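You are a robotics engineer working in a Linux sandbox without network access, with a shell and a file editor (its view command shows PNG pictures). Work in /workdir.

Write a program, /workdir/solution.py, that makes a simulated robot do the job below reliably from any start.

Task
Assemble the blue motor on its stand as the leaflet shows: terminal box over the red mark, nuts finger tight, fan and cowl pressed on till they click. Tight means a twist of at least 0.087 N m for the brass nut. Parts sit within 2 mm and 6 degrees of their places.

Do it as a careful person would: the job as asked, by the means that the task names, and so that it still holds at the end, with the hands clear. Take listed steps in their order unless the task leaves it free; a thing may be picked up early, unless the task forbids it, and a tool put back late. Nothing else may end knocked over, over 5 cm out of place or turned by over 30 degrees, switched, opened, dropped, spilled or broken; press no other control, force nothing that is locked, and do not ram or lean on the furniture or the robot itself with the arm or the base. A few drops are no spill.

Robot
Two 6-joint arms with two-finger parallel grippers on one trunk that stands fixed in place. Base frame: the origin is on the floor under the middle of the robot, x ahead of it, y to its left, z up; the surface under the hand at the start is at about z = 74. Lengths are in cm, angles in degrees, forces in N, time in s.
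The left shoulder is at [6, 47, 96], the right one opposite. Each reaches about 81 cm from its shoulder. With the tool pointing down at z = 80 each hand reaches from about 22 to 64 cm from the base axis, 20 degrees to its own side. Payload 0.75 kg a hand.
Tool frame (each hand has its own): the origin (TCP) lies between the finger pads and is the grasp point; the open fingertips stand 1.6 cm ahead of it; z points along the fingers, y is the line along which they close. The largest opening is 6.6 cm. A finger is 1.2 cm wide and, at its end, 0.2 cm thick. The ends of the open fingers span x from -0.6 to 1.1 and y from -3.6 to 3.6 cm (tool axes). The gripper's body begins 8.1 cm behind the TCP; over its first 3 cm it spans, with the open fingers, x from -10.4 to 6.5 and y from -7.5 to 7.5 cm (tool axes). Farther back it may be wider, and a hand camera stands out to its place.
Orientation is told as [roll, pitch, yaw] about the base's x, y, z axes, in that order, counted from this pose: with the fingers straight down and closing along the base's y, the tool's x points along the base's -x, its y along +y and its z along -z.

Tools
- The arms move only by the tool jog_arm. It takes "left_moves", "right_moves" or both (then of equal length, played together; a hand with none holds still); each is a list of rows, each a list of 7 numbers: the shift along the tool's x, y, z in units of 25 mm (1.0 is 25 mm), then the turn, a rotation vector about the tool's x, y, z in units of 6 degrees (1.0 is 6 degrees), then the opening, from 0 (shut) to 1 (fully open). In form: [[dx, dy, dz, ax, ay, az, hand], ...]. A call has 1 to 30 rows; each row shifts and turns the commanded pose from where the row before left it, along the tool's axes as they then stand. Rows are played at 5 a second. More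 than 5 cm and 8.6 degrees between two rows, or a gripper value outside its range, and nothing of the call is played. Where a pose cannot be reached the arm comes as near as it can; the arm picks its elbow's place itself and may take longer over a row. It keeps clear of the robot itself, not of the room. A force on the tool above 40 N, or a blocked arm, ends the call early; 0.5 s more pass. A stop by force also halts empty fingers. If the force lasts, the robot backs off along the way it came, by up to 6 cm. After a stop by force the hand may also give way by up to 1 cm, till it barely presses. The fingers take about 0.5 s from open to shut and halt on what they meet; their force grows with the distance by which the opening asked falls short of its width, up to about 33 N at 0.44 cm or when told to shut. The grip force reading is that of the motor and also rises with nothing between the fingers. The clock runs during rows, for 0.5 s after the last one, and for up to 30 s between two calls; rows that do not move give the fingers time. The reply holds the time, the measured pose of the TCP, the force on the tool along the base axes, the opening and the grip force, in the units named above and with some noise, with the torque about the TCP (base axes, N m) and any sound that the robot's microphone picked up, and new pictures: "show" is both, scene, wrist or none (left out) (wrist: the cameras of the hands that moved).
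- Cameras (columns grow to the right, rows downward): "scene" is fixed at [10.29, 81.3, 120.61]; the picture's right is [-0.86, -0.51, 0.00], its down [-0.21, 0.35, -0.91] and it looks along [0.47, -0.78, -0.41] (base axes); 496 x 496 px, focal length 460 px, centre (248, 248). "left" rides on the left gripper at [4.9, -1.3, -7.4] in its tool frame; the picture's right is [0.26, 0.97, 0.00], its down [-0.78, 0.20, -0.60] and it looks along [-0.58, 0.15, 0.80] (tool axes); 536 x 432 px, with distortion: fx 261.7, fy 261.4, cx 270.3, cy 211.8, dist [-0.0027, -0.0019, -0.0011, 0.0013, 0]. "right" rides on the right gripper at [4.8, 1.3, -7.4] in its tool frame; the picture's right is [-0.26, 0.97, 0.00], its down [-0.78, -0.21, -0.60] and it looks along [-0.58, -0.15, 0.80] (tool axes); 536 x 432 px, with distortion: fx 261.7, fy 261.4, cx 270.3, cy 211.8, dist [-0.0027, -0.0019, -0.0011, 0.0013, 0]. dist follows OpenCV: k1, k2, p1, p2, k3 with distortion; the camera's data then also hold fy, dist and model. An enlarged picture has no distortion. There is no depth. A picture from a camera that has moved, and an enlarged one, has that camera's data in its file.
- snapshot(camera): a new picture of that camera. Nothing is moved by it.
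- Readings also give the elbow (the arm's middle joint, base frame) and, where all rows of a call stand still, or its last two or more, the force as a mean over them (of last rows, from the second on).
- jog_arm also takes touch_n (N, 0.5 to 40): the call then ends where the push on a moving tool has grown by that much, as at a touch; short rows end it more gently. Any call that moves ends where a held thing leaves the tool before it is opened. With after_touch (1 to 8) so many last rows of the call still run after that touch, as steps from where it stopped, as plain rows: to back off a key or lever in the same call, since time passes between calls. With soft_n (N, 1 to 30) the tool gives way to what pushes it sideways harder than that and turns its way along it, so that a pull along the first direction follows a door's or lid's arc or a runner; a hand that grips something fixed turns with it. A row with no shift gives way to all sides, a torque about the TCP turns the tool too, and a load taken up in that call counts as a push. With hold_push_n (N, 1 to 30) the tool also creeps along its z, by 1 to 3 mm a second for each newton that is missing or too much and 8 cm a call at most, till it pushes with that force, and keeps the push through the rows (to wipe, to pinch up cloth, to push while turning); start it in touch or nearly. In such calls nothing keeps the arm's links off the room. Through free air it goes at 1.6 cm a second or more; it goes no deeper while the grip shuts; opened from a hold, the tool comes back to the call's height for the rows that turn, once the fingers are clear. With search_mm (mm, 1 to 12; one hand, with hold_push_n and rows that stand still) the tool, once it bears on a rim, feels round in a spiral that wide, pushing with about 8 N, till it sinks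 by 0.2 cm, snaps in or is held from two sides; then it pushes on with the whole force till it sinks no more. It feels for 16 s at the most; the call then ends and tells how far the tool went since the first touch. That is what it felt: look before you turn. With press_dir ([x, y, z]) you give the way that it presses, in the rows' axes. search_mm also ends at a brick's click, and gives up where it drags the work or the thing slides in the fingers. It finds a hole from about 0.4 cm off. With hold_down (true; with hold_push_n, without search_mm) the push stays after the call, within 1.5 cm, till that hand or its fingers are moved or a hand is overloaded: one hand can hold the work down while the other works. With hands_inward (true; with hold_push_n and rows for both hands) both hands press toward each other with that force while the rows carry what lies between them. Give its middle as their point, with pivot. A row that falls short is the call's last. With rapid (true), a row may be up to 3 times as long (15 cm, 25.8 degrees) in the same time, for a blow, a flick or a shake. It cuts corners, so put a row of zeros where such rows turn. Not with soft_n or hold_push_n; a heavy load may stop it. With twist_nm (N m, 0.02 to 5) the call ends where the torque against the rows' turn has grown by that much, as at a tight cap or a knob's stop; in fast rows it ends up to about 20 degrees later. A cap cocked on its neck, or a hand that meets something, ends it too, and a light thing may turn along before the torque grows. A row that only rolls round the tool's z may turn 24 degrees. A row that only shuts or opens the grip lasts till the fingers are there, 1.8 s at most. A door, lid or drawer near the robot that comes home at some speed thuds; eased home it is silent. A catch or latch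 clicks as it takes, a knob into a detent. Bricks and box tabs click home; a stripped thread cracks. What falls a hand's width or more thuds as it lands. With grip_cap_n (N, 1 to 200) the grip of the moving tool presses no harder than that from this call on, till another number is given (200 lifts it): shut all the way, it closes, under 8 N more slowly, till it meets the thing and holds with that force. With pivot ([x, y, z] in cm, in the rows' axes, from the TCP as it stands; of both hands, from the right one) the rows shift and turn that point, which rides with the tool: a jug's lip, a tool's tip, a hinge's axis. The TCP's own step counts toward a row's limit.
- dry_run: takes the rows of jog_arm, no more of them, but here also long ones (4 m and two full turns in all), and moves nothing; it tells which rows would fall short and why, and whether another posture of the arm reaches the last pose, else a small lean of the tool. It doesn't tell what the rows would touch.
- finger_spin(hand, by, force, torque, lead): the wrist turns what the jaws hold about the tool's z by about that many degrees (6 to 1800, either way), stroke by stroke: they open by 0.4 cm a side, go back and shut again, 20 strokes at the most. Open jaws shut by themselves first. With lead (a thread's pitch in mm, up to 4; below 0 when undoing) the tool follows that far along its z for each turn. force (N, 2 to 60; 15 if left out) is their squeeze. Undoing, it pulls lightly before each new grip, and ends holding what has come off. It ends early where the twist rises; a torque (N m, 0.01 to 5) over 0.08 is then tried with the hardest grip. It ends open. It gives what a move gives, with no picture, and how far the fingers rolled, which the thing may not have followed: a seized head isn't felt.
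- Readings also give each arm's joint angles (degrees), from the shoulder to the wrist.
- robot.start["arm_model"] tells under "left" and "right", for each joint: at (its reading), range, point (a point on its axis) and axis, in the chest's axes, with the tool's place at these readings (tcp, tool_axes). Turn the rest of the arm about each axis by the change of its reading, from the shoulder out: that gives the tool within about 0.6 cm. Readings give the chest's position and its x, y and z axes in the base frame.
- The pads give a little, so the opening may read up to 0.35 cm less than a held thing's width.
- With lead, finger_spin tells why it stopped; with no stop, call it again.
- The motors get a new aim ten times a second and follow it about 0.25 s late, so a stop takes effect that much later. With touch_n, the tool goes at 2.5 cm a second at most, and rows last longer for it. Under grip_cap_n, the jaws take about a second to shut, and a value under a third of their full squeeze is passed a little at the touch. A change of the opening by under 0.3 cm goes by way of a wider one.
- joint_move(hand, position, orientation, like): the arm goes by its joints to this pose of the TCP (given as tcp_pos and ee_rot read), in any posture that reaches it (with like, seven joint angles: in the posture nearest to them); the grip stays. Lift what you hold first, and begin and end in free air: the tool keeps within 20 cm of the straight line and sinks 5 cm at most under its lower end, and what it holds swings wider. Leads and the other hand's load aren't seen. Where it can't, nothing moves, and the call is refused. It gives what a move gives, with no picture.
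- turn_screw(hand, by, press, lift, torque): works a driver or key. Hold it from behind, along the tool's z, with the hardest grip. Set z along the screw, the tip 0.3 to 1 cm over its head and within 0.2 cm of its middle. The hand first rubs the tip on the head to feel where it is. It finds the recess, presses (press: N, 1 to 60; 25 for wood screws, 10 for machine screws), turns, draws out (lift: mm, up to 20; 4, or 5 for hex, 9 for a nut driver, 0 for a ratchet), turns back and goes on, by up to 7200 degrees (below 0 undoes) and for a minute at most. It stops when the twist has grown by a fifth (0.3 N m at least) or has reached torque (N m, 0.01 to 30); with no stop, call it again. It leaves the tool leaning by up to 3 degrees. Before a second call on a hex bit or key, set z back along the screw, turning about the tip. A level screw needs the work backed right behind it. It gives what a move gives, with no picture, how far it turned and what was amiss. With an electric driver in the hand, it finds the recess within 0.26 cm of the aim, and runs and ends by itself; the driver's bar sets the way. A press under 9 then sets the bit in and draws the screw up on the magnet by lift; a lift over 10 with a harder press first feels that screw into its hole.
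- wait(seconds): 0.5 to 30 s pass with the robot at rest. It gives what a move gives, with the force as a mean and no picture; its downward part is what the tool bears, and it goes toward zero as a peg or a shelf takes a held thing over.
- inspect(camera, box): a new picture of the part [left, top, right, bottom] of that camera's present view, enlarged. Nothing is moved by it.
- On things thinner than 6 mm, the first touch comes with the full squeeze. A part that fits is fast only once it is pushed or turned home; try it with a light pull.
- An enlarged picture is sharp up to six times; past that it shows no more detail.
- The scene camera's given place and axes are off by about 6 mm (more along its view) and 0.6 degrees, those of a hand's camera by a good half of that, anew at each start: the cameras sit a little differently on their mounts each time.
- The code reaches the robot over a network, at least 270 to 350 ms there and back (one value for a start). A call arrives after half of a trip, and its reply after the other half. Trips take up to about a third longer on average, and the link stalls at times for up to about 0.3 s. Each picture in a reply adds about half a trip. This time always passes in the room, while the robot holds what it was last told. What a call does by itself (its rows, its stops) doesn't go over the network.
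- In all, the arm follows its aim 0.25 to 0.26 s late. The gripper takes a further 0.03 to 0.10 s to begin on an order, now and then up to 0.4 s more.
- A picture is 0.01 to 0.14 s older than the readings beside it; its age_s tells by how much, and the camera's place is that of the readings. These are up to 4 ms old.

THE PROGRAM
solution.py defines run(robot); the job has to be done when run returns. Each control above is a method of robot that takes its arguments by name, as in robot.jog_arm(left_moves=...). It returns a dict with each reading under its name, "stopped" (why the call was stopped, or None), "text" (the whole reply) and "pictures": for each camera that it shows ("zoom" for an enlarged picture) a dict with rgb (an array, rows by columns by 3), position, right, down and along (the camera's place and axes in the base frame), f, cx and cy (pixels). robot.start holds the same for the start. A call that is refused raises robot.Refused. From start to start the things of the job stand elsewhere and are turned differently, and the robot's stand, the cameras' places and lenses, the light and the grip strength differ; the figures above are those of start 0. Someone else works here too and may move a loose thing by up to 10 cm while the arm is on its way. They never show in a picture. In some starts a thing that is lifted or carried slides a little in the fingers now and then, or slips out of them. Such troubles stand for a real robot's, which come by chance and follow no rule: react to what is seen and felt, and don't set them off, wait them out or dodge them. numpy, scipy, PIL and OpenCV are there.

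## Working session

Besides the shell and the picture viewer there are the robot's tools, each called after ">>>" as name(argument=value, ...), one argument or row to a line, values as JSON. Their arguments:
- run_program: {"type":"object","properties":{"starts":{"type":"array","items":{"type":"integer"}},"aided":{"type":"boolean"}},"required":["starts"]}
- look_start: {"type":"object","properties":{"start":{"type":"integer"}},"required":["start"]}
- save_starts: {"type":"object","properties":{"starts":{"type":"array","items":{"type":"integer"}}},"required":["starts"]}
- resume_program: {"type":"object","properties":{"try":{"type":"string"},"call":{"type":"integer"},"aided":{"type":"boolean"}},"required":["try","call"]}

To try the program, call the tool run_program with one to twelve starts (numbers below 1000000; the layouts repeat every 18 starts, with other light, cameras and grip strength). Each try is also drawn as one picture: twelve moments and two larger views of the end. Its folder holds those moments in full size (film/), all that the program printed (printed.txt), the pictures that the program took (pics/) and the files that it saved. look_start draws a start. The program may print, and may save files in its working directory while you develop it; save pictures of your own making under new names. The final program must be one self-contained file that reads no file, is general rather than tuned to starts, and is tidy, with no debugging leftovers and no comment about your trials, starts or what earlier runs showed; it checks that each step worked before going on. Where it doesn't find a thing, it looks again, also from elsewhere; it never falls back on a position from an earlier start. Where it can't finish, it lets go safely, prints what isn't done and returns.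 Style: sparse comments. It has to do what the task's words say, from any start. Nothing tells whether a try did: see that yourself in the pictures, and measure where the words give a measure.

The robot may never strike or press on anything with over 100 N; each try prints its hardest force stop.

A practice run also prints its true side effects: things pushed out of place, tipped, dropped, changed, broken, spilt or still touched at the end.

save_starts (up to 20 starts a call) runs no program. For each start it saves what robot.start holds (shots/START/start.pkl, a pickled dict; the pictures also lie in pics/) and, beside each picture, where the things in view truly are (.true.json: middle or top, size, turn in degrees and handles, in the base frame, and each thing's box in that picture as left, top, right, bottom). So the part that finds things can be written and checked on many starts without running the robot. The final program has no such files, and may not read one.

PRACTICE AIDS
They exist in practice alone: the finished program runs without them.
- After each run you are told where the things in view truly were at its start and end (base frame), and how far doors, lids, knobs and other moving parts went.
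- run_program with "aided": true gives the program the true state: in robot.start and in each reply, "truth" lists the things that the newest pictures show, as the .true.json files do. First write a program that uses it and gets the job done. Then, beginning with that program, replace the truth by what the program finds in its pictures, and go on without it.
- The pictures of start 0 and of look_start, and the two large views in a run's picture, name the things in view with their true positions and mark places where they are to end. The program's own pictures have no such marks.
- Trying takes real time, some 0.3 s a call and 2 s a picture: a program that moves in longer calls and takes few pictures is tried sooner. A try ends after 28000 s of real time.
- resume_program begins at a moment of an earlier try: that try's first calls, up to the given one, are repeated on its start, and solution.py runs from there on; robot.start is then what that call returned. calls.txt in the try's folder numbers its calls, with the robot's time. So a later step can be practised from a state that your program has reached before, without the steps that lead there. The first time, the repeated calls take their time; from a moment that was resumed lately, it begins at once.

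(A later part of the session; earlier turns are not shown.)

```bash
cd /workdir; cat src/z_main.py src/i_pick.py
```

```text
# ---------------------------------------------------------------- the job

STEPS = [Seat(SPACER, 0, 0.87, 0.75), Seat(BEARING, 0.4, 0.47, 0.22), Seat(ROTOR, -3.4, 4.6), Seat(STATOR, 0, 8.05, 0.8),
         Seat(BEARING, 6.37, 3.73, 0.1), Seat(SHIELD, 6.38, 2.7),
         *[Seat(WASHER, 7.18, 0.87, 0.3, rod) for rod in RODS], *[Seat(NUT, 7.38, 0.64, 0.3, rod) for rod in RODS],
         Seat(FAN, 8.42, 1.7), Seat(COWL, 7.1, 1.7), Seat(CAPACITOR, 1.5, 2.0, 0, CUP)]


class Fitter(Turner):
    """Puts the parts on in the leaflet's order and checks each."""

    def thread_washer(self, hand, seat):
        """Lowers a washer over its rod by sight; it tips in the fingers long before a touch can be felt."""
        washer = hand.load
        for _ in range(16):
            off, tilt = self.off_seat(seat, washer), angle_between(self.pose(washer)[:3, 2], UP)
            log('   thread', off, tilt, washer.match, hand.force[2])
            if off[2] < 0.52 or tilt > 22:
                return tilt < 22 and norm(off[:2]) < 0.2
            hand.slide(np.r_[-0.7 * off[:2], -0.14 * (norm(off[:2]) < 0.065 or off[2] < 0.7 and tilt < 8)])
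            self.see_load(hand, self.middle(washer), 3.7)
        return False

    def insert(self, hand, seat):
        """Gets the load onto its guides and down to where it is let go; False if it sticks on the way."""
        thing, clicks, snaps = hand.load, hand.clicks, seat.kind in (FAN, COWL)
        drop = seat.let_go(inv(thing.local))
        if seat.kind is SPACER:
            # The ring swings in the fingers when it is pushed; let go right over its pocket, it finds its way.
            off = self.off_seat(seat, thing)
            log('down', off, drop)
            return off[2] < seat.entry + 0.4 and norm(off[:2]) < 0.08
        self.let_down(hand, seat, max(drop, seat.entry - 0.3), 5, True)
        for radius in (0.15, 0.25, 0.35, 0):
            self.let_down(hand, seat, drop or -0.5, 11 if snaps else 6)
            if snaps and hand.clicks > clicks:
                return True
            if self.off_seat(seat, thing)[2] < drop + 0.5:
                self.see_load(hand, self.middle(thing), thing.kind.span + 2)
                log('down', self.off_seat(seat, thing), drop)
                if self.off_seat(seat, thing)[2] < drop + (0.5 if snaps else 0.2):
                    return True
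            if radius:
                hand.stir(radius * (1 + hand.grip.point[2] / 10))
        return False

    def put_on(self, hand, seat):
        thing = hand.load
        for _ in range(3):
            turn = self.bring(hand, seat)
            checkpoint(self, 'hover')
            if {NUT: self.start_nut, WASHER: self.thread_washer}.get(seat.kind, self.insert)(hand, seat):
                self.release(hand, 'stand', frame(seat.point + UP * seat.entry * (seat.kind is NUT), rot_z(turn)))
                return
            hand.rise(seat.entry + 2.3 - self.off_seat(seat, thing)[2])
        raise Trouble(f'the {seat.kind.name} does not go on')

    def sits(self, hand, thing):
        """Whether a part is seen in its seat and, if it is to click, has done so."""
        view = self.look(hand.name, self.middle(thing), thing.kind.span + 2)
        # A washer may hang halfway down its rod; the nut takes it along.
        for hang in (0, 0.2, 0.35, 0.5) if thing.kind is WASHER else (0,):
            twin = Thing(thing.kind, 'stand', shifted(thing.local, UP * hang), spread(0.05, 0.03 + hang / 8, 0.7 + 6 * hang, 1))
            accept = self.fit(view, [twin] + [t for t in self.motor() if t is not thing])
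            log('SITS', thing.kind.name, hang, twin.match, twin.tint, twin.seen)
            if twin.match > (0.66 if thing.kind.span < 2 else 0.42) and twin.tint > 0.4:
                accept()
                return sum(h.clicks for h in self.hands.values()) >= {FAN: 1, COWL: 2}.get(thing.kind, -9)
        keep(self, view, [twin], 'NOT SEATED')
        return False

    def press_home(self, hand, seat):
        """Presses and rubs a part that has not gone home with the fingertips."""
        top, clicks = self.seat_pose(seat, 0, seat.kind.height)[:3, 3], hand.clicks
        snaps = seat.kind in (FAN, COWL)
        hand.set_gap(max(0.85, GRIPS[seat.kind][0].width - 0.8))
        hand.home_in(END, frame(top + UP * 1.3, hand.tool()[:3, :3]) @ frame(-END), 0.12)
        for radius in (0.3, 0.45, 0):
            hand.sink(END, top - UP * 0.4 * snaps, 15 if snaps else 3.5, True)
            if hand.clicks > clicks or carry(hand.tool(), END)[2] < top[2] + 0.1 or not radius:
                break
            hand.stir(radius)
        hand.rise(2.5)

    def check(self, thing, seat):
        """Makes sure of a part that has been put on. One that has fallen off is taken up again."""
        hand = min(self.hands.values(), key=lambda h: norm(h.tool()[:3, 3] - self.middle(thing)))
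        above = hand.tool()
        for presses in range(1 if seat.kind in (ROTOR, STATOR) else 3):
            if presses:
                self.travel(hand, above)
                self.press_home(hand, seat)
            if self.sits(hand, thing):
                return
            self.face(hand, self.middle(thing), 20, 10, 30)
            if self.sits(hand, thing):
                return
        self.lose(thing)
        if self.recover(seat.kind, 4):
            raise Trouble(f'the {seat.kind.name} has fallen off')
        self.things.append(thing)
        self.doubtful.append(seat.kind.name)

    def carry_on(self, thing, seat):
        """Takes a thing one leg further on its way; returns the hand if that now holds it for its seat."""
        if thing.kind is STATOR:
            legs, in_way = self.sliding_plan(thing, seat)
            plan, path = legs[0]
            log('legs', [(p.hand.name, P[-1][:2, 3], round(heading(P[-1][:, 0]))) for p, P in legs], [t.kind.name for t in in_way])
            if in_way:
                thing, plan = in_way[0], self.aside(in_way[0], [T for _, poses in legs for T in poses])
            elif len(legs) > 1:
                return self.drag(plan.hand, thing, plan.grip, plan.grasp, path)
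        else:
            plan = self.plan(thing, seat)
        log('plan', thing.kind.name, plan.cost, plan.hand.name, angle_between(plan.grasp[:3, 2], -UP), plan.seat.point)
        self.take_up(plan.hand, thing, plan.grip, plan.grasp)
        return plan.hand if plan.seat is seat else self.set_down(plan.hand, plan.seat)

    def let_slip(self, hand, seat):
        """Accounts for a load that has left the fingers: it is on its guides, or has to be found again."""
        thing, off = hand.load, self.off_seat(seat, hand.load)
        if thing.kind is seat.kind and norm(off[:2]) < 1.5:
            return self.release(hand, 'stand', frame(seat.point, rot_z(seat.turns[0])))
        hand.load = None
        self.lose(thing)
        self.recover(thing.kind, 2)

    def holder(self, seat, keep_hold):
        """The hand that still holds the part for a seat. Any other load is set down, or noted as lost."""
        for hand in self.hands.values():
            thing = hand.load
            if thing and hand.gap < 0.15:
                self.let_slip(hand, seat)
            elif thing:
                grasp, room = inv(thing.local), Room(self, self.seat_pose(seat)[:3, 3], thing, 0.2)
                if keep_hold and thing.kind is seat.kind and self.best_turn(hand, seat, grasp, hand.gap, room)[0] < math.inf:
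                    return hand
                if thing.kind.span < 2:
                    thing.local = hand.taken  # a small part swings back level as it lands
                self.set_down(hand, self.nearest_stop(hand))
        return None

    def occupant(self, seat):
        return next((t for t in self.motor() if t.kind is seat.kind and norm(t.local[:3, 3] - seat.point) < 1), None)

    def mount(self, seat, keep_hold):
        for _ in range(9):
            thing = self.occupant(seat)
            if thing:
                return self.tighten(thing, seat) if seat.kind is NUT else self.check(thing, seat)
            hand = self.holder(seat, keep_hold) or self.carry_on(self.loose(seat.kind), seat)
            if hand:
                self.put_on(hand, seat)
            checkpoint(self, 'leg')
        raise Trouble(f'the {seat.kind.name} does not get to the stand')

    def finish(self):
        failures = 0
        while self.done < len(STEPS):
            checkpoint(self, f'step {self.done} {STEPS[self.done].kind.name}')
            try:
                self.mount(STEPS[self.done], keep_hold=failures % 2)
                self.done, self.tried, failures = self.done + 1, [], 0
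            except Trouble as trouble:
                log('TROUBLE', trouble)
                failures += trouble.gravity
                if failures > 9:
                    raise

    def leave(self):
        with suppress(Trouble):
            self.holder(STEPS[0], keep_hold=False)
        for hand in self.hands.values():
            with suppress(Trouble):
                if hand.load:
                    hand.sink(END, np.r_[hand.tool()[:2, 3], BENCH], 4)
                hand.load = None
                hand.set_gap(hand.gap + 1.5)
                self.park(hand)


def run(robot):
    fitter = Fitter(robot)
    try:
        fitter.find_stand()
        fitter.survey()
        fitter.finish()
        print(f'Not surely in place: {", ".join(fitter.doubtful)}.' if fitter.doubtful else 'The motor is assembled.')
    except Trouble as trouble:
        print(f'Stopped: {trouble}. Not done:', ', '.join(seat.kind.name for seat in STEPS[fitter.done:]))
    fitter.leave()


# ---------------------------------------------------------------- taking and setting down

def resting(T, kind):
    """The pose in which a part comes to rest when it is let go on the bench at T."""
    if abs(T[2, 2]) < 0.5:
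        return frame([*T[:2, 3], BENCH + kind.lying], rot_z(heading(T[:, 2])) @ rot_y(90))
    return frame([*T[:2, 3], min(kind.levels)], rot_z(heading(T[:, 0])))


class Handler(Planner):
    """Picks things up, carries them and lets them down by touch."""

    def approach(self, hand, thing, grip, grasp):
        """Brings the open fingers round a thing, looking at it on the way."""
        def target(rise):
            return shifted(self.pose(thing) @ grasp, UP * rise)

        top = carry(self.pose(thing), thing.kind.cloud)[:, 2].max()
        hover = top + 1.0 - carry(target(0), finger_points(grip.gap))[:, 2].min()
        level = max(OVERHEAD, top + 4)
        back = min(18, (target(0)[2, 3] - 1.5 - level) / target(0)[2, 2])
        lookout = target(0) @ frame(-UP * back)
        lookout = hand.leaned_to_reach(shifted(lookout, [max(0, 23 - lookout[0, 3]), 0, 0]))
        self.tried.append(target(0)[:3, :3])
        self.travel(self.use(hand), climb(hand, lookout, level, None)[-1], WIDEST)
        self.confirm(hand, thing, 1.2)
        self.travel(hand, target(max(hover, 2)), grip.gap)
        self.confirm(hand, thing, 0.5)
        if norm(hand.home_in(TIP, target(0), 0.17 if thing.kind.span < 2 else 0.25, 1.5)) > 0.4:
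            raise Trouble(f'the fingers do not get round the {thing.kind.name}')
        if grip is GRIPS[WASHER][1]:
            hand.sink(TIP, carry(target(-0.4), TIP), 3, True)

    def grab(self, hand, thing, grip, grasp):
        self.approach(hand, thing, grip, grasp)
        pose = self.pose(thing)
        hand.shut(grip.force)
        log('gap', hand.gap, 'for', grip.width)
        if not grip.width - 0.5 < hand.gap < 1.05 * grip.width + 0.15:
            hand.set_gap(grip.gap)
            raise Trouble(f'the fingers missed the {thing.kind.name}')
        local = inv(hand.tool()) @ pose
        thing.anchor, thing.local = hand.name, shifted(local, [0, -carry(local, grip.point)[1], 0])
        hand.load, hand.grip, hand.taken = thing, grip, thing.local

    def see_load(self, hand, point, radius):
        """Measures where the hand is over the motor and how the load sits in the fingers; it may have slid or swung."""
        thing, held = hand.load, hand.load.local
        view, best = self.look(hand.name, point, radius), (0.42, held, None)
        pinch = carry(held, hand.grip.point)
        lever = np.eye(6)
        lever[:3, 3:] = np.radians(np.cross(np.eye(3), held[:3, 3] - pinch)).T
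        for loose, swung in ((0, 0), *[(1, angle) for angle in (0, 6, -6, 13, -13, 21, -21, 30, -30)]):
            if abs(swung) > 6 and best[0] > 0.6:
                break
            thing.local = frame(pinch, rot_y(swung)) @ shifted(held, -pinch)
            thing.doubt = lever * np.square([0.3, 0.1, 0.3, 3, 6, 6] if loose else [0.08, 0.08, 0.06, 1.5, 2, 1.5]) @ lever.T
            accept = self.fit(view, [thing] + self.motor(), search=0.8 * loose)
            log('   load', loose, swung, thing.match, thing.tint, thing.seen)
            if thing.match - 0.05 * loose > best[0] and (thing.tint > 0.4 or thing.match > 0.75):
                best = (thing.match - 0.05 * loose, thing.local, accept)
        thing.match, thing.local, accept = best
        keep(self, view, [thing] + self.motor(), 'LOAD') if not accept else None
        if accept:
            accept()
        return accept is not None

    def take_up(self, hand, thing, grip, grasp):
        self.grab(hand, thing, grip, grasp)
        hand.rise(2.5)
        self.see_load(hand, self.middle(thing), thing.kind.span + 1)
        log('taken', gap_to(inv(grasp), thing.local), hand.force)

    def drag(self, hand, thing, grip, grasp, path):
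        """Slides a thing along the bench through these poses."""
        self.grab(hand, thing, grip, grasp)
        hand.load, start, poses = None, hand.tool(), []
        held, z = inv(thing.local), start[2, 3] - 0.2
        for goal in (T @ held for T in path[1:]):
            way = gap_to(start, goal) * [1, 1, 0, 1, 1, 1]
            poses += [shifted(nudged(start, way * u), UP * (z - start[2, 3])) for u in (1 / 3, 2 / 3, 1)]
            start = goal
        hand.follow(poses)
        hand.load = thing
        self.release(hand, 'bench', resting(self.pose(thing), thing.kind))

    def let_down(self, hand, seat, height, push, steer=False):
        hand.sink(hand.load.local[:3, 3], self.seat_pose(seat, 0, height)[:3, 3], push, steer)

    def bring(self, hand, seat):
        """Holds the load just over the place where it first meets its guides; returns its turn there."""
        def goal(height):
            return self.seat_pose(seat, turn, seat.entry + height) @ inv(thing.local)

        thing, mouth = hand.load, self.seat_pose(seat, 0, seat.entry + 0.5)[:3, 3]
        room, stages = Room(self, mouth, thing, 0.2), [(1.1, 0.5, 0.7)]
        looks = seat.anchor == 'stand' or thing.kind.span > 2
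        if seat.anchor == 'stand':
            stages += [(0.4, 0.15, 1.3), (0.2, 0.055, 1.3)] if thing.kind.span < 2 else [(0.25, 0.09, 1.3)]
        for _ in range(3):
            cost, turn = self.best_turn(hand, seat, inv(thing.local), hand.grip.loose - 0.2, room)
            log('bring', cost, turn)
            if turn is None:
                break
            self.travel(hand, hand.leaned_to_reach(goal(2.3)))
            for height, within, askew in stages:
                if looks and not self.see_load(hand, mouth, thing.kind.radius + 3) and seat.anchor == 'stand':
                    raise Trouble(f'the {thing.kind.name} is not seen in the fingers')
                if norm(gap_to(hand.tool(), goal(height))[3:]) > 7:
                    break
                hand.home_in(thing.local[:3, 3], goal(height), within, askew)
            else:
                return turn
        raise Trouble(f'the {thing.kind.name} sits badly in the fingers')

    def off_seat(self, seat, thing):
        return (self.pose(thing) - self.seat_pose(seat))[:3, 3]

    def release(self, hand, anchor, local):
        thing = hand.load
        if hand.force[2] > 7:
            hand.send([shifted(hand.aim, UP * min(0.8, (hand.force[2] - 3) / 15))])
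        hand.load = None
        hand.set_gap(hand.grip.loose)
        thing.anchor, thing.local, thing.doubt, thing.sight = anchor, local, None, UP
        hand.rise(2.5)

    def set_down(self, hand, stop):
        self.bring(hand, stop)
        self.let_down(hand, stop, -0.5, 3)
        self.release(hand, 'bench', resting(self.pose(hand.load), stop.kind))


# ---------------------------------------------------------------- turning nuts

PITCH, ROUND_NUT = 0.1, 2.1


def nut_pinch(lean):
    """The point of the tool that goes onto a nut's middle; leaning fingers reach further over it."""
    return END - attitude(0, lean).T @ [lean / 130, 0, lean / 250]


class Turner(Handler):
    """Runs nuts down with the fingers, stroke by stroke."""

    def holds_fast(self, hand):
        """Tries the load with a light pull."""
        before = hand.tool()
        for _ in range(14):
            hand.slide(UP * 0.2)
            log('   pull', (hand.tool() - before)[2, 3], hand.force)
            if (hand.tool() - before)[2, 3] > 0.55:
                return False
            if hand.force[2] < -8.5:
                break
        hand.send([shifted(hand.aim, -UP * 0.4)])
        return True

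    def start_nut(self, hand, seat):
        """Presses the nut onto the rod's end and turns it till the thread has taken it."""
        axis = self.seat_pose(seat)[:3, 3]
        self.let_down(hand, seat, 0.3, 5, True)
        T, poses = shifted(hand.tool(), -UP * 0.3), []
        for angle in range(8, 121, 8):
            pose = frame(axis, rot_z(-angle)) @ shifted(T, -axis)
            if angle > 32 and not hand.reaches(pose):
                break
            poses.append(pose)
        hand.follow(poses)
        return self.holds_fast(hand)

    def longest_stroke(self, nut, point, stretch=59.0):
        """The hand, lean, middle yaw and angle of the longest stroke in which a nut can be turned."""
        room, strokes = Room(self, point, nut), []
        for hand, lean in ((hand, lean) for hand in self.hands.values() for lean in range(0, 49, 3)):
            yaws, free = heading(point - hand.shoulder) + np.arange(-156, 157, 4), -4
            poses = np.array([frame(point, attitude(yaw, lean)) for yaw in yaws]) @ frame(-nut_pinch(lean))
            for yaw, T, reached in zip(yaws, poses, hand.reaches(poses, stretch)):
                free = free + 4 if reached and room.tightness(T, ROUND_NUT) + room.tightness(T, 1.1) < math.inf else -4
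                # A stroke may fall a little short of the next flats: the closing jaws turn the nut the rest of the way.
                stroke = min((free + 8) // 60 * 60, free - 4)
                if stroke >= 48:
                    strokes.append((math.log(stroke) - lean / 20 + free / 1000, hand, lean, yaw - free / 2, stroke))
        if strokes:
            return max(strokes, key=lambda stroke: stroke[0])[1:]
        if stretch < 59.7:
            return self.longest_stroke(nut, point, stretch + 0.4)
        raise Trouble('a nut cannot be reached for turning', 5)

    def see_nut(self, hand, nut, seat):
        """Measures how high a nut stands on its rod and how it is turned; False if it is not seen."""
        self.forget_play(hand, 2.5)
        view = self.look(hand.name, self.middle(nut), 4)
        self.fit(view, sorted(self.motor(), key=lambda t: t.kind is not SHIELD), search=0.5)()
        twins = [Thing(NUT, 'stand', frame(seat.point + UP * height, rot_z(turn)), spread(0.03, 0.15, 0.5, 10))
                 for height in (0, 0.3, 0.6) for turn in (0, 20, 40)]
        for twin in twins:
            self.fit(view, [twin], learn=False)()
        best = max(twins, key=lambda twin: twin.match * (twin.tint > 0.45))
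        log('NUT', best.match, best.tint, best.local[:3, 3] - seat.point, heading(best.local[:, 0]))
        if best.match > 0.6:
            nut.local = frame([*seat.point[:2], best.local[2, 3]], rot_z(heading(best.local[:, 0])))
        return best.match > 0.6

    def snug(self, hand, pinch, gap, angle):
        """Turns on slowly, by the angle at most, till the nut resists so much that its corners part the jaws."""
        easy = 0
        for _ in range(int(angle / 3.5)):
            hand.slide(np.zeros(3), turn=-UP * 3.5, about=pinch)
            twist = hand.torque[2] - np.cross(hand.tool()[:3, :3] @ pinch / 100, hand.force)[2]
            gap, easy = min(gap, hand.gap), easy + 1 if twist < 0.07 else 0
            log('   snug', twist, hand.torque, hand.gap)
            if twist > 0.125 and hand.gap > gap + (0.03 if twist > 0.24 else 0.065):
                return True
            if easy == 3 or gap < 0.8:
                break
        return False

    def tighten(self, nut, seat):
        point, trim = self.seat_pose(seat, 0, 0.62)[:3, 3], np.zeros(3)
        hand, lean, middle, stroke = self.longest_stroke(nut, point)
        log('stroke', hand.name, lean, stroke)
        pinch = nut_pinch(lean)

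        def pose(angle):
            return frame(point + trim, attitude(middle + angle, lean)) @ frame(-pinch)

        def yaw():
            return wrap(heading(hand.tool()[:, 1]) - 90 - middle)

        def off():
            return point - carry(hand.tool(), pinch)

        def sweep(to, pace, **options):
            angles = np.linspace(yaw(), to, math.ceil(abs(to - yaw()) / pace) + 1)[1:]
            return hand.follow([pose(angle) for angle in angles], rapid=pace > 8, **options)

        self.travel(self.use(hand), shifted(pose(0), UP * 2.5), ROUND_NUT)
        if not self.see_nut(hand, nut, seat):
            self.face(hand, point, 20, 10, 30)
            if not self.see_nut(hand, nut, seat):
                self.lose(nut)
            raise Trouble('a nut is not seen on its rod')
        hand.home_in(pinch, pose(0), 0.3, 1.5)
        left, flats = self.off_seat(seat, nut)[2] / PITCH * 360, heading(self.pose(nut)[:, 0]) + 30 - middle
        tight = False
        while not tight and left > -900:
            early = left > stroke + 480
            short = 16 if early or stroke < 60 else 3
            start = stroke / 2 - max(0, (stroke / 2 - flats + short) % 60 - short)
            if sweep(start, 24 - lean / 3):
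                break
            trim = np.clip(trim + 0.6 * off(), [-0.5, -0.5, -0.05], 0.5)
            for _ in range(4):
                if norm(off()) > 0.3 or off()[2] < -0.15:
                    hand.slide(off())
            hand.shut()
            gap = hand.gap
            if gap < 0.8:
                break
            if early:
                sweep(-stroke / 2, 22 - lean / 3)
            elif left < -300 or sweep(-stroke / 2, 8, twist_nm=0.13):
                tight = self.snug(hand, pinch, gap, min(70, yaw() + stroke / 2 + 5))
            log('   turned', left, start, off(), gap, hand.gap, hand.torque, hand.force)
            flats, left = yaw(), left - max(start - yaw(), 30)
            hand.set_gap(ROUND_NUT)
        hand.set_gap(ROUND_NUT)
        self.travel(hand, shifted(pose(yaw() / 2), UP * 2.5))
        if not (tight and self.see_nut(hand, nut, seat) and self.off_seat(seat, nut)[2] < 0.2):
            raise Trouble('a nut is not tight', 2)
```

```bash
cd /workdir; cat src/h_plan.py src/f_move.py
```

```text
# ---------------------------------------------------------------- choosing a grasp

ALL_ROUND = range(0, 360, 15)
LEANS = (0, 4, 8, 12, 16, 20, 25, 30, 35, 40, 45)


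class Grip:
    """A place to pinch a part: its middle, its width, how low the fingertips may go, and how far they open round it."""

    def __init__(self, point, width, floor, depth=0.25, yaws=ALL_ROUND, leans=LEANS, tilt=(0, 0, 0), ahead=0.0,
                 slack=0.9, loose=0.6, cost=0.0, force=200):
        self.point, self.cost, self.force = np.array(point, float), cost, force
        self.width, self.gap, self.loose = width, width + slack, width + loose
        grasps = []
        for lean, yaw in ((lean, yaw) for lean in leans for yaw in yaws):
            R = rot(tilt) @ attitude(yaw, lean)
            pad = np.array([0.3 + (0.3 * (depth < 0.5) + ahead) * math.sin(math.radians(lean)), 0, 1.58 - depth])
            T = frame(self.point - R @ pad, R)
            short = floor - carry(T, FINGER_POINTS[:6])[:, 2].min()
            grasps.append(shifted(T, UP * (short if ahead else max(0, short))))
        self.grasps = np.array(grasps)


def stator_grip(side, outer, floor, roll, leans, cost=0.0):
    """One finger goes into the bore, the other outside; the hand rolls outward so that the stator cannot tip."""
    floor -= 0.0087 * roll * (outer - 2.1)
    return Grip(rot_z(side) @ [outer / 2 + 0.95, 0, floor + 0.25], outer - 1.95, floor, 0.25, (side + 90, side - 90), leans,
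                rot_z(side) @ [0, roll, 0], ahead=0.9, slack=1.2, loose=0.9, cost=cost)


GRIPS = {SPACER: [Grip((0, 0, 0.25), 2.5, 0.05, 0.15, loose=1.5)],
         BEARING: [Grip((0, 0, 0.62), 2.6, 0.37, 0.22, loose=1.4)],
         ROTOR: [Grip((0, 0, 11.05), 1.0, 10.1, 0.9, slack=1.6),
                 Grip((0, 0, 9.25), 1.4, 8.65, 0.5, leans=range(30, 70, 5), slack=2, cost=0.5),
                 Grip((0, 0, 7.3), 4.0, 6.0, 0.6, leans=range(50, 70, 5), slack=1.4, cost=3),
                 Grip((0, 0, 6.55), 4.0, 0, 0.35, range(0, 360, 8), range(70, 140, 10), slack=1.1, cost=2)],
         STATOR: [stator_grip(0, 6.1, 4.2, 8, (18, 24, 30)), stator_grip(0, 6.1, 4.2, 8, (36, 42), 9)],
         SHIELD: [Grip((0, 0, 1.5), 3.6, 1.0, 0.45)],
         WASHER: [Grip((0, 0, 0.1), 1.36, -0.45, force=7),
                  Grip((0, 0, 0.1), 1.36, 0, 0.1, leans=LEANS[:8], ahead=0.6, cost=2, force=7)],
         NUT: [Grip((0, 0, 0.7), 1.2, 0.25, 0.4, range(30, 360, 60)),
               Grip((0, 0, 0.6), 1.39, 0.1, 0.25, range(0, 360, 60), range(40, 65, 5), cost=3)],
         FAN: [Grip((0, 0, 1.7), 1.8, 1.3, 0.35)],
         COWL: [Grip((0, 0, 3.65), 3.0, 3.25, 0.35)],
         CAPACITOR: [Grip((0, 0, 4.7), 2.5, 4.1, 0.5), Grip((0, 0, 4.3), 2.5, 3.5, 0.5, leans=range(45, 70, 5), cost=1)]}
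SLIDING_GRIPS = [*GRIPS[STATOR], stator_grip(0, 6.1, 4.2, 8, (36, 42), 0.5), stator_grip(0, 6.1, 3.7, 3, (0,)),
                 stator_grip(90, 4.6, 2.8, 2, (0,), 0.7),
                 *[stator_grip(side, 4.1, 4.1, 5, (0, 24, 42), 1.5) for side in (165, 195, 255, 285)]]


def upright_cylinders(kind, T):
    """Cylinders that cover a part at T."""
    rows = []
    for x, y, radius, z0, z1 in kind.bulk:
        if abs(T[2, 2]) > 0.95:
            a, b = carry(T, [(x, y, z0), (x, y, z1)])
            rows.append((*(a + b)[:2] / 2, radius, min(a[2], b[2]), max(a[2], b[2])))
        else:
            for c in carry(T, [(x, y, z) for z in np.linspace(z0, z1, int((z1 - z0) / radius) + 3)[1:-1]]):
                rows.append((*c[:2], radius, c[2] - radius, c[2] + radius))
    return np.array(rows)


def finger_points(gap):
    one = FINGER_POINTS + [0, gap / 2, 0]
    return np.r_[one, one * [1, -1, 1]]


def distance_to_body(T, points):
    """How near the gripper's body at T, or at each of a stack of poses, comes to the points."""
    local = ((points - T[..., None, :3, 3]) @ T[..., :3, :3])[..., None, :]
    out = np.maximum(np.maximum(BODY[:, 0] - local, local - BODY[:, 1]), 0)
    return np.linalg.norm(out, axis=-1).min((-1, -2), initial=9)


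class Room:
    """What stands near a spot. With some give, the hand may come a little nearer to it than is planned for."""

    def __init__(self, world, spot, without, give=0.0):
        self.give = give
        things = [t for t in [world.stand] + world.things if t is not without and t.anchor not in world.hands]
        solids = np.concatenate([upright_cylinders(t.kind, world.pose(t)) for t in things] +
                                [np.array(world.trays + [(0, 0, 500, 0, BENCH)]) - [0, 0, 0, 0, 0.3]])
        cloud = np.concatenate([carry(world.pose(t), t.kind.cloud) for t in things])
        self.solids = solids[np.hypot(*(solids[:, :2] - spot[:2]).T) - solids[:, 2] < 15]
        self.cloud = cloud[(np.hypot(*(cloud[:, :2] - spot[:2]).T) < 22) & (cloud[:, 2] > BENCH + 2)]

    def round(self, points):
        return distance_to_cylinders(points, self.solids).min()

    def tightness(self, T, gap):
        """A cost for the hand's being close to things at T; infinite if it meets one."""
        body = min(distance_to_body(T, self.cloud), carry(T, BODY_CORNERS)[:, 2].min() - TRAY_TOP)
        if body < 0.4 - self.give or (fingers := self.round(carry(T, finger_points(gap)))) < 0.05 - self.give:
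            return math.inf
        return 4 * max(0, 0.6 - fingers) + 20 * max(0, 0.1 - fingers) + max(0, 1.5 - body)


def strain(hand, T, rise, weight, give=0.0):
    """A cost for the arm's posture as it comes straight down to T; infinite if it cannot."""
    top, longest, q = shifted(T, UP * rise), longest_stretch(weight), np.abs(hand.inverse(T))
    cost = (np.degrees(np.arccos(np.minimum(-T[..., 2, 2], 1))) / 12 + (q[..., 3] + q[..., 5]) / 70 +
            np.maximum(30 - q[..., 4], 0) / 10 + np.maximum(q[..., 5] - 135, 0) / 8 +
            np.maximum(hand.stretch(top) + 1.8 - longest, 0) / 4)
    longest += 3.5 * give
    return np.where((T[..., 2, 2] < -0.45) & hand.reaches(top, longest) & hand.reaches(T, longest), cost, math.inf)


class Seat:
    """Where a part is to go. It first meets its guides `entry` higher and is let go `drop` higher."""

    def __init__(self, kind, z, entry, drop=0.0, at=(0, 0), anchor='stand', turn=0, lie=np.eye(4)):
        self.kind, self.point, self.entry, self.drop, self.anchor = kind, np.array([*at, z], float), entry, drop, anchor
        self.turns = range(turn, turn + 360, 360 if lie[2, 2] < 1 else kind.period if kind in (STATOR, SHIELD) else 15)
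        self.lie = lie

    def let_go(self, grasp):
        """The drop, or more where the fingertips would land on the rim of the bearing's pocket."""
        return max(self.drop, RIM - self.point[2] - carry(grasp, FINGER_POINTS[:6])[:, 2].min())


Plan = namedtuple('Plan', 'cost hand grip grasp seat', defaults=[math.inf] + [None] * 4)


class Planner(Finder):
    """Chooses hands, grasps and places on the bench at which a part changes hands."""

    def seat_pose(self, seat, turn=None, height=0.0):
        turn = seat.turns[0] if turn is None else turn
        return self.anchor(seat.anchor) @ frame(seat.point + UP * height, rot_z(turn)) @ seat.lie

    def best_turn(self, hand, seat, grasp, gap, room):
        """The cost of setting a part into its seat when it is held like this, and its turn there."""
        poses = np.array([self.seat_pose(seat, turn, seat.let_go(grasp) + 0.3) for turn in seat.turns]) @ grasp
        costs = strain(hand, poses, seat.entry - seat.drop + 1.5, seat.kind.weight, room.give)
        best = (math.inf, None)
        for i in np.argsort(costs):
            if costs[i] < best[0]:
                sight = carry(poses[i], np.linspace(TIP, hand.eye()[:3, 3], 12)[2:])
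                cost = costs[i] + room.tightness(poses[i], gap) + (8 if seat.kind is CAPACITOR else 2) * (room.round(sight) < 0.3)
                best = (cost, seat.turns[i]) if cost < best[0] else best
        return best

    def grasps(self, kind, pose):
        """The ways to reach a part that lies at pose, the easiest first."""
        found = []
        for hand, grip in ((hand, grip) for hand in self.hands.values() for grip in GRIPS[kind]):
            tools = pose @ grip.grasps
            costs = grip.cost + strain(hand, tools, 2.5, kind.weight)
            costs += (np.maximum(hand.moment(tools, kind.weight) - STRENGTH, 0) / 2) ** 2
            costs += 2 * np.maximum(sum((tools[:, :3, :3] * R).sum((1, 2)) > 2.8 for R in self.tried) - 1, 0)
            found += [Plan(cost, hand, grip, grasp) for grasp, cost in zip(grip.grasps, costs) if cost < math.inf]
        return sorted(found, key=lambda plan: plan.cost)

    def direct(self, thing, pose, seat, limit=math.inf, grasps=None):
        """The best way to take a thing from pose to a seat in one go."""
        here, there = Room(self, pose[:3, 3], thing), Room(self, self.seat_pose(seat)[:3, 3], thing)
        best, known = Plan(), {}
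        for cost, hand, grip, grasp, _ in self.grasps(thing.kind, pose) if grasps is None else grasps:
            limit = min(limit, best.cost)
            if cost >= limit:
                break
            key = (hand, grip, *(seat.lie @ grasp)[2].round(2), round(heading(seat.lie @ grasp[:, 1])) % seat.turns.step)
            if key not in known:
                known[key] = self.best_turn(hand, seat, grasp, grip.loose - 0.2, there)[0]
            cost += known[key]
            if cost < limit:
                cost += here.tightness(pose @ grasp, grip.gap)
                if cost < limit:
                    best = Plan(cost, hand, grip, grasp, seat)
        return best

    def stops(self, thing, avoid=(), lying=False):
        """Roomy places on the bench, first those that both arms reach; for each, its seats and their costs."""
        (low, high), kind, stand = self.bench, thing.kind, self.pose(self.stand)[:3, 3]
        grid = np.array([(x, y, BENCH + 0.5) for x in np.arange(low[0] + min(kind.radius, 4) + 1.5, high[0], 1.5)
                         for y in np.arange(stand[1] - 38, min(high[1], 24), 1.5)])
        solids = np.r_[self.solids([self.stand] + [t for t in self.things if t is not thing]),
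                       np.reshape([*self.trays, *avoid], (-1, 5))]
        room = distance_to_cylinders(grid, solids).min(1) - kind.bulk[:2, 2].max()
        far = np.max([np.hypot(*(grid[:, :2] - hand.shoulder[:2]).T) for hand in self.hands.values()], axis=0)
        spots = []
        for i in np.argsort(np.maximum(far - 56, 0) / 4 + np.maximum(5 - room, 0) / 2 + np.maximum(30 - grid[:, 0], 0) / 10):
            if room[i] > 1 and all(norm(grid[i] - spot) > 2.5 for spot in spots):
                spots.append(grid[i])
                seats = [Seat(kind, min(kind.levels), 0.3, 0, grid[i, :2], 'bench', turn)
                         for turn in range(0, kind.period if kind in (STATOR, SHIELD) else 1, 15)]
                if lying:
                    R = rot_z(-heading(self.pose(thing)[:, 2])) @ self.pose(thing)[:3, :3]
                    lie = frame([-kind.height / 2, 0, 0], rot_y(90 - angle_between(R[:, 2], UP)) @ R)
                    seats = [Seat(kind, BENCH + kind.lying, 0.3, 0, grid[i, :2], 'bench', turn, lie) for turn in range(90, 271, 30)]
                clear = [distance_to_cylinders(carry(self.seat_pose(seat), kind.cloud), solids).min() for seat in seats]
                yield [(seat, max(0, 2 - gap)) for seat, gap in zip(seats, clear) if gap > 0.7]

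    def plan(self, thing, seat):
        """The next leg of a thing's way to its seat: there, or to a place where it can be gripped anew."""
        pose, kind = self.pose(thing), thing.kind
        grasps = self.grasps(kind, pose)
        best = self.direct(thing, pose, seat, grasps=grasps)
        lying = kind is ROTOR and pose[2, 2] < 0.5
        relay = 5 if lying else kind.relay
        for n, stops in enumerate(self.stops(thing, lying=lying)):
            if best.cost < relay + 1 or (n > 7 and best.hand):
                break
            for stop, extra in stops:
                first = self.direct(thing, pose, stop, best.cost - relay - extra, grasps)
                if first.hand:
                    cost = relay + extra + first.cost
                    cost += self.direct(thing, self.seat_pose(stop), seat, best.cost - cost).cost
                    if cost < best.cost:
                        best = first._replace(cost=cost)
        if not best.hand:
            raise Trouble(f'the {kind.name} cannot be reached', 3)
        return best

    def aside(self, thing, path):
        """How a thing is taken out of the stator's path."""
        for stops in self.stops(thing, np.concatenate([upright_cylinders(STATOR, T) for T in path]) + [0, 0, 2.2, -2, 0]):
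            plans = [self.direct(thing, self.pose(thing), stop) for stop, _ in stops]
            if any(plan.hand for plan in plans):
                return min(plans, key=lambda plan: plan.cost)
        raise Trouble(f'there is no room for the {thing.kind.name}')

    def nearest_stop(self, hand):
        """A place at which the load can be set down as it is held."""
        lying = hand.load.kind is ROTOR and self.pose(hand.load)[2, 2] < 0.5
        for stop, _ in (pair for stops in self.stops(hand.load, lying=lying) for pair in stops):
            if self.best_turn(hand, stop, inv(hand.load.local), hand.gap, Room(self, stop.point, hand.load))[0] < math.inf:
                return stop
        raise Trouble(f'there is no room for the {hand.load.kind.name}')

    def solids(self, things):
        return np.concatenate([upright_cylinders(t.kind, self.pose(t)) for t in things] + [np.zeros((0, 5))])

    def can_haul(self, hand, thing, grasp, pose, goal):
        """Whether a heavy thing gets from pose to goal, clear of all else, with what the shoulder can lift."""
        load = Thing(thing.kind, hand.name, inv(grasp))
        try:
            up, onward = route(hand, pose @ grasp, goal @ grasp, load)
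        except Trouble:
            return False
        poses = np.array(hand.spared([pose @ grasp] + up + onward, load))
        solids = self.solids([self.stand] + [t for t in self.things if t is not thing and t.kind.span > 2])
        clear = [distance_to_cylinders(carry(T @ load.local, thing.kind.cloud), solids).min() for T in poses[:len(up)]]
        lifts = hand.inverse(poses)[:, 1]
        return (min(clear) > min(1.5, clear[0] - 0.1) and hand.reaches(poses, longest_stretch(thing.kind.weight) + 0.6).all()
                and norm(poses[-1] - onward[-1]) < 0.01 and (hand.lifts(poses[-1], load) or lifts.min() < lifts[-1] - 1.5))

    def sliding_plan(self, thing, seat):
        """How the stator is slid along the bench to where one arm can lift it onto its seat.

        Returns the legs as (plan, poses) and the light things that lie in its way.
        """
        start, (low, _), stand = self.pose(thing), self.bench, self.pose(self.stand)[:3, 3]
        first = np.minimum(np.ceil((low + [5.5, 7] - start[:2, 3]) / 2), 0).astype(int)
        last = np.maximum((stand[:2] + [5, 14] - start[:2, 3]) // 2, 0).astype(int)
        size = (*(last - first + 1), 24)
        cells = np.array([nudged(start, np.r_[2 * (first + (i, j)), 0, 0, 0, 15 * k]) for i, j, k in np.ndindex(size)])
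        cells, home, reserve = cells.reshape(*size, 4, 4), (*map(int, -first), 0), np.ones(size)
        reserve[home] = 0

        def clearance(solids):
            return np.min([(np.linalg.norm((cells @ [x, y, 0, 1])[..., None, :2] - solids[:, :2], axis=-1) -
                            solids[:, 2] - radius).min(-1) for x, y, radius, _, _ in thing.kind.bulk], axis=0)

        light = {t: clearance(self.solids([t])) for t in self.things if t.kind in (SHIELD, COWL, CAPACITOR, FAN)}
        fixed = clearance(np.r_[self.solids([self.stand] + [t for t in self.things if t is not thing and t not in light]),
                                np.reshape(self.trays, (-1, 5))])
        toll = np.where(fixed < min(1, fixed[home]), math.inf, 0.1 + 0.1 * np.maximum(2.5 - fixed, 0))
        for clear in light.values():
            toll += 0.5 * (clear < min(1.2, clear[home])) + 0.05 * np.clip(2.5 - clear, 0, 2)
        tall = np.concatenate([carry(self.pose(t), t.kind.cloud) for t in self.motor()])
        tall = tall[tall[:, 2] > DECK + 3][::5]

        holds, there = [], Room(self, stand, thing)
        for hand, grip in ((hand, grip) for hand in self.hands.values() for grip in SLIDING_GRIPS):
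            for grasp in grip.grasps:
                tools = cells @ grasp
                cost = strain(hand, tools, 3, 0.3) + toll
                near = (cost < math.inf) & (np.linalg.norm(tools[..., :2, 3] - stand[:2], axis=-1) < 21)
                cost[near] += np.where(distance_to_body(tools[near], tall) < 1.5, math.inf, 0)
                lift, goal = np.full(size, math.inf), None
                if grip in GRIPS[STATOR]:
                    seating, turn = self.best_turn(hand, seat, grasp, grip.width + 0.2, there)
                    goal = self.seat_pose(seat, turn, seat.entry + 2.3)
                    easy = hand.lifts(tools, Thing(STATOR, hand.name, inv(grasp)), 2 * reserve)
                    high = hand.inverse(tools)[..., 1] < hand.inverse(goal @ grasp)[1] - 2 - 1.5 * reserve
                    lift = np.where(easy | high, cost + grip.cost + seating + 0.7 * ~easy + np.maximum(4 - fixed, 0) / 4,
                                    math.inf)
                holds.append((Plan(grip.cost, hand, grip, grasp, seat), cost, lift, goal))

        moves = [(i, j, 0, math.hypot(i, j)) for i in (-1, 0, 1) for j in (-1, 0, 1) if i or j] + [(0, 0, 1, 1), (0, 0, -1, 1)]
        queue, came = [(0.0, ('rest', 0, home), None)], {}
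        while queue:
            spent, state, before = heapq.heappop(queue)
            if state in came:
                continue
            came[state] = before
            mode, n, cell = state
            if mode == 'lift':
                plan, _, _, goal = holds[n]
                if self.can_haul(plan.hand, thing, plan.grasp, cells[cell], goal):
                    break
                continue
            if mode == 'rest':
                ways = [(extra, (kind, m, cell)) for m, (plan, cost, lift, _) in enumerate(holds)
                        for extra, kind in ((2 + plan.cost + cost[cell] / 2, 'slide'), (lift[cell], 'lift'))]
            else:
                ways = [(0, ('rest', 0, cell))]
                for i, j, k, length in moves:
                    to = (cell[0] + i, cell[1] + j, (cell[2] + k) % 24)
                    if 0 <= to[0] < size[0] and 0 <= to[1] < size[1]:
                        ways.append((length * (toll[to] + 0.01 * holds[n][1][to]), ('slide', n, to)))
            for extra, after in ways:
                if extra < math.inf and after not in came:
                    heapq.heappush(queue, (spent + float(extra), after, state))
        else:
            raise Trouble('the stator cannot be brought within reach', 3)
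        legs, passed = [], []
        while state:
            mode, n, cell = state
            if mode != 'rest':
                passed.insert(0, cell)
            elif passed:
                legs, passed = [(plan, passed)] + legs, []
            plan, state = holds[n][0], came[state]
        in_way = [t for t, clear in light.items()
                  if any(clear[cell] < min(1.2, clear[home]) for _, passed in legs for cell in passed)]
        return [(plan, [cells[cell] for cell in passed]) for plan, passed in legs], in_way


# ---------------------------------------------------------------- getting about

OVERHEAD = BENCH + 16.5


def distance_to_cylinders(points, cylinders):
    x, y, radius, z0, z1 = cylinders.T
    out = np.hypot(points[:, 0:1] - x, points[:, 1:2] - y) - radius
    over = np.maximum(points[:, 2:3] - z1, z0 - points[:, 2:3])
    return np.where((out > 0) & (over > 0), np.hypot(out, over), np.maximum(out, over))


def lowest(T, load):
    points = [FINGER_POINTS[:8] + [0, 3.3, 0], FINGER_POINTS[:8] - [0, 3.5, 0], BODY_CORNERS]
    if load:
        points.append(carry(load.local, load.kind.cloud))
    return carry(T, np.concatenate(points))[:, 2].min()


def climb(hand, T, level, load):
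    """Poses from T straight up, till all of the hand and its load is above the level."""
    poses, lift, weight = [T], 0, weight_of(load)
    stretch = max(min(hand.stretch(T) + 0.3, 60.3), longest_stretch(weight) + 0.6 - weight / 2)
    while lowest(poses[-1], load) < level:
        lift += min(1 + lift / 2, 3 - 2 * weight, level + 0.2 - lowest(poses[-1], load))
        poses.append(hand.leaned_to_reach(shifted(T, UP * lift), stretch, poses[-1]))
    return poses


def route(hand, start, goal, load):
    """The way up, and the way across and down again; a short way is taken at the height of its ends."""
    way = gap_to(start, goal)
    level = max(lowest(start, load), lowest(goal, load)) - 0.3 if norm(way[:2]) < 2.5 and norm(way[3:]) < 8 else OVERHEAD
    for extra in (0, 2, 4, 6):
        up, down = climb(hand, start, level + extra, load), climb(hand, goal, level + extra, load)
        a, b = hand.inverse(hand.spared(up, load)[-1]), hand.inverse(down[-1])
        steps = int(np.abs((b - a) / [3, 4, 5, 7, 7, 7]).max() * (1 + 1.5 * weight_of(load))) + 2
        across = [hand.forward(q) for q in np.linspace(a, b, steps)[1:-1]]
        if all(lowest(T, load) > level - 0.7 for T in across):
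            break
    return up[1:], across + down[::-1]


class Mover(World):
    """Moves the hands between places without meeting anything."""

    def travel(self, hand, goal, gap=None):
        """Goes up, across and down to the goal. The fingers take a new gap only once they are up and clear."""
        for _ in range(2):
            up, onward = route(hand, hand.tool(), goal, hand.load)
            stale = hand.drift > 20 and not weight_of(hand.load) and lowest(onward[0], hand.load) > OVERHEAD - 1
            why = None
            if up and (gap or stale):
                why, up = hand.follow(up), []
            if stale and not why:
                hand.resync()
            if gap and not why:
                hand.opening = min(1.0, gap / WIDEST)
            why = why or hand.follow(up + onward)
            self.forget_play(hand)
            if not why and norm(gap_to(hand.tool(), goal)[:3]) < 2:
                return
        raise Trouble(f'the {hand.name} arm does not get there')

    def park(self, hand):
        spot = frame(hand.shoulder + [27, 6 * hand.side, 5], attitude(13 * hand.side, 0))
        if norm(hand.tool()[:3, 3] - spot[:3, 3]) > 3:
            self.travel(hand, spot)

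    def use(self, hand):
        for other in self.hands.values():
            if other is not hand:
                self.park(other)
        return hand

    def nearest_hand(self, point):
        return min(self.hands.values(), key=lambda hand: norm(hand.shoulder[:2] - point[:2]))

    def face(self, hand, point, distance=24.0, lean=0.0, turn=0.0, roll=0.0):
        """Goes to where the hand's camera looks at a point from above everything else."""
        eye, yaw = hand.eye(), heading(point - hand.shoulder)
        for more in range(0, 60, 4):
            R = rot_z(yaw) @ rot_y(-more) @ attitude(turn, lean) @ rot([roll, 0, 0])
            T = frame(point - R @ carry(eye, [0, -0.25 * distance, 0.97 * distance]), R)
            T = shifted(T, [max(0, 24 - T[0, 3]), 0, max(0, OVERHEAD + 0.3 - lowest(T, hand.load))])
            if hand.reaches(T):
                return self.travel(self.use(hand), T, None if hand.load else WIDEST)
        raise Trouble(f'the {hand.name} arm cannot look there')
```

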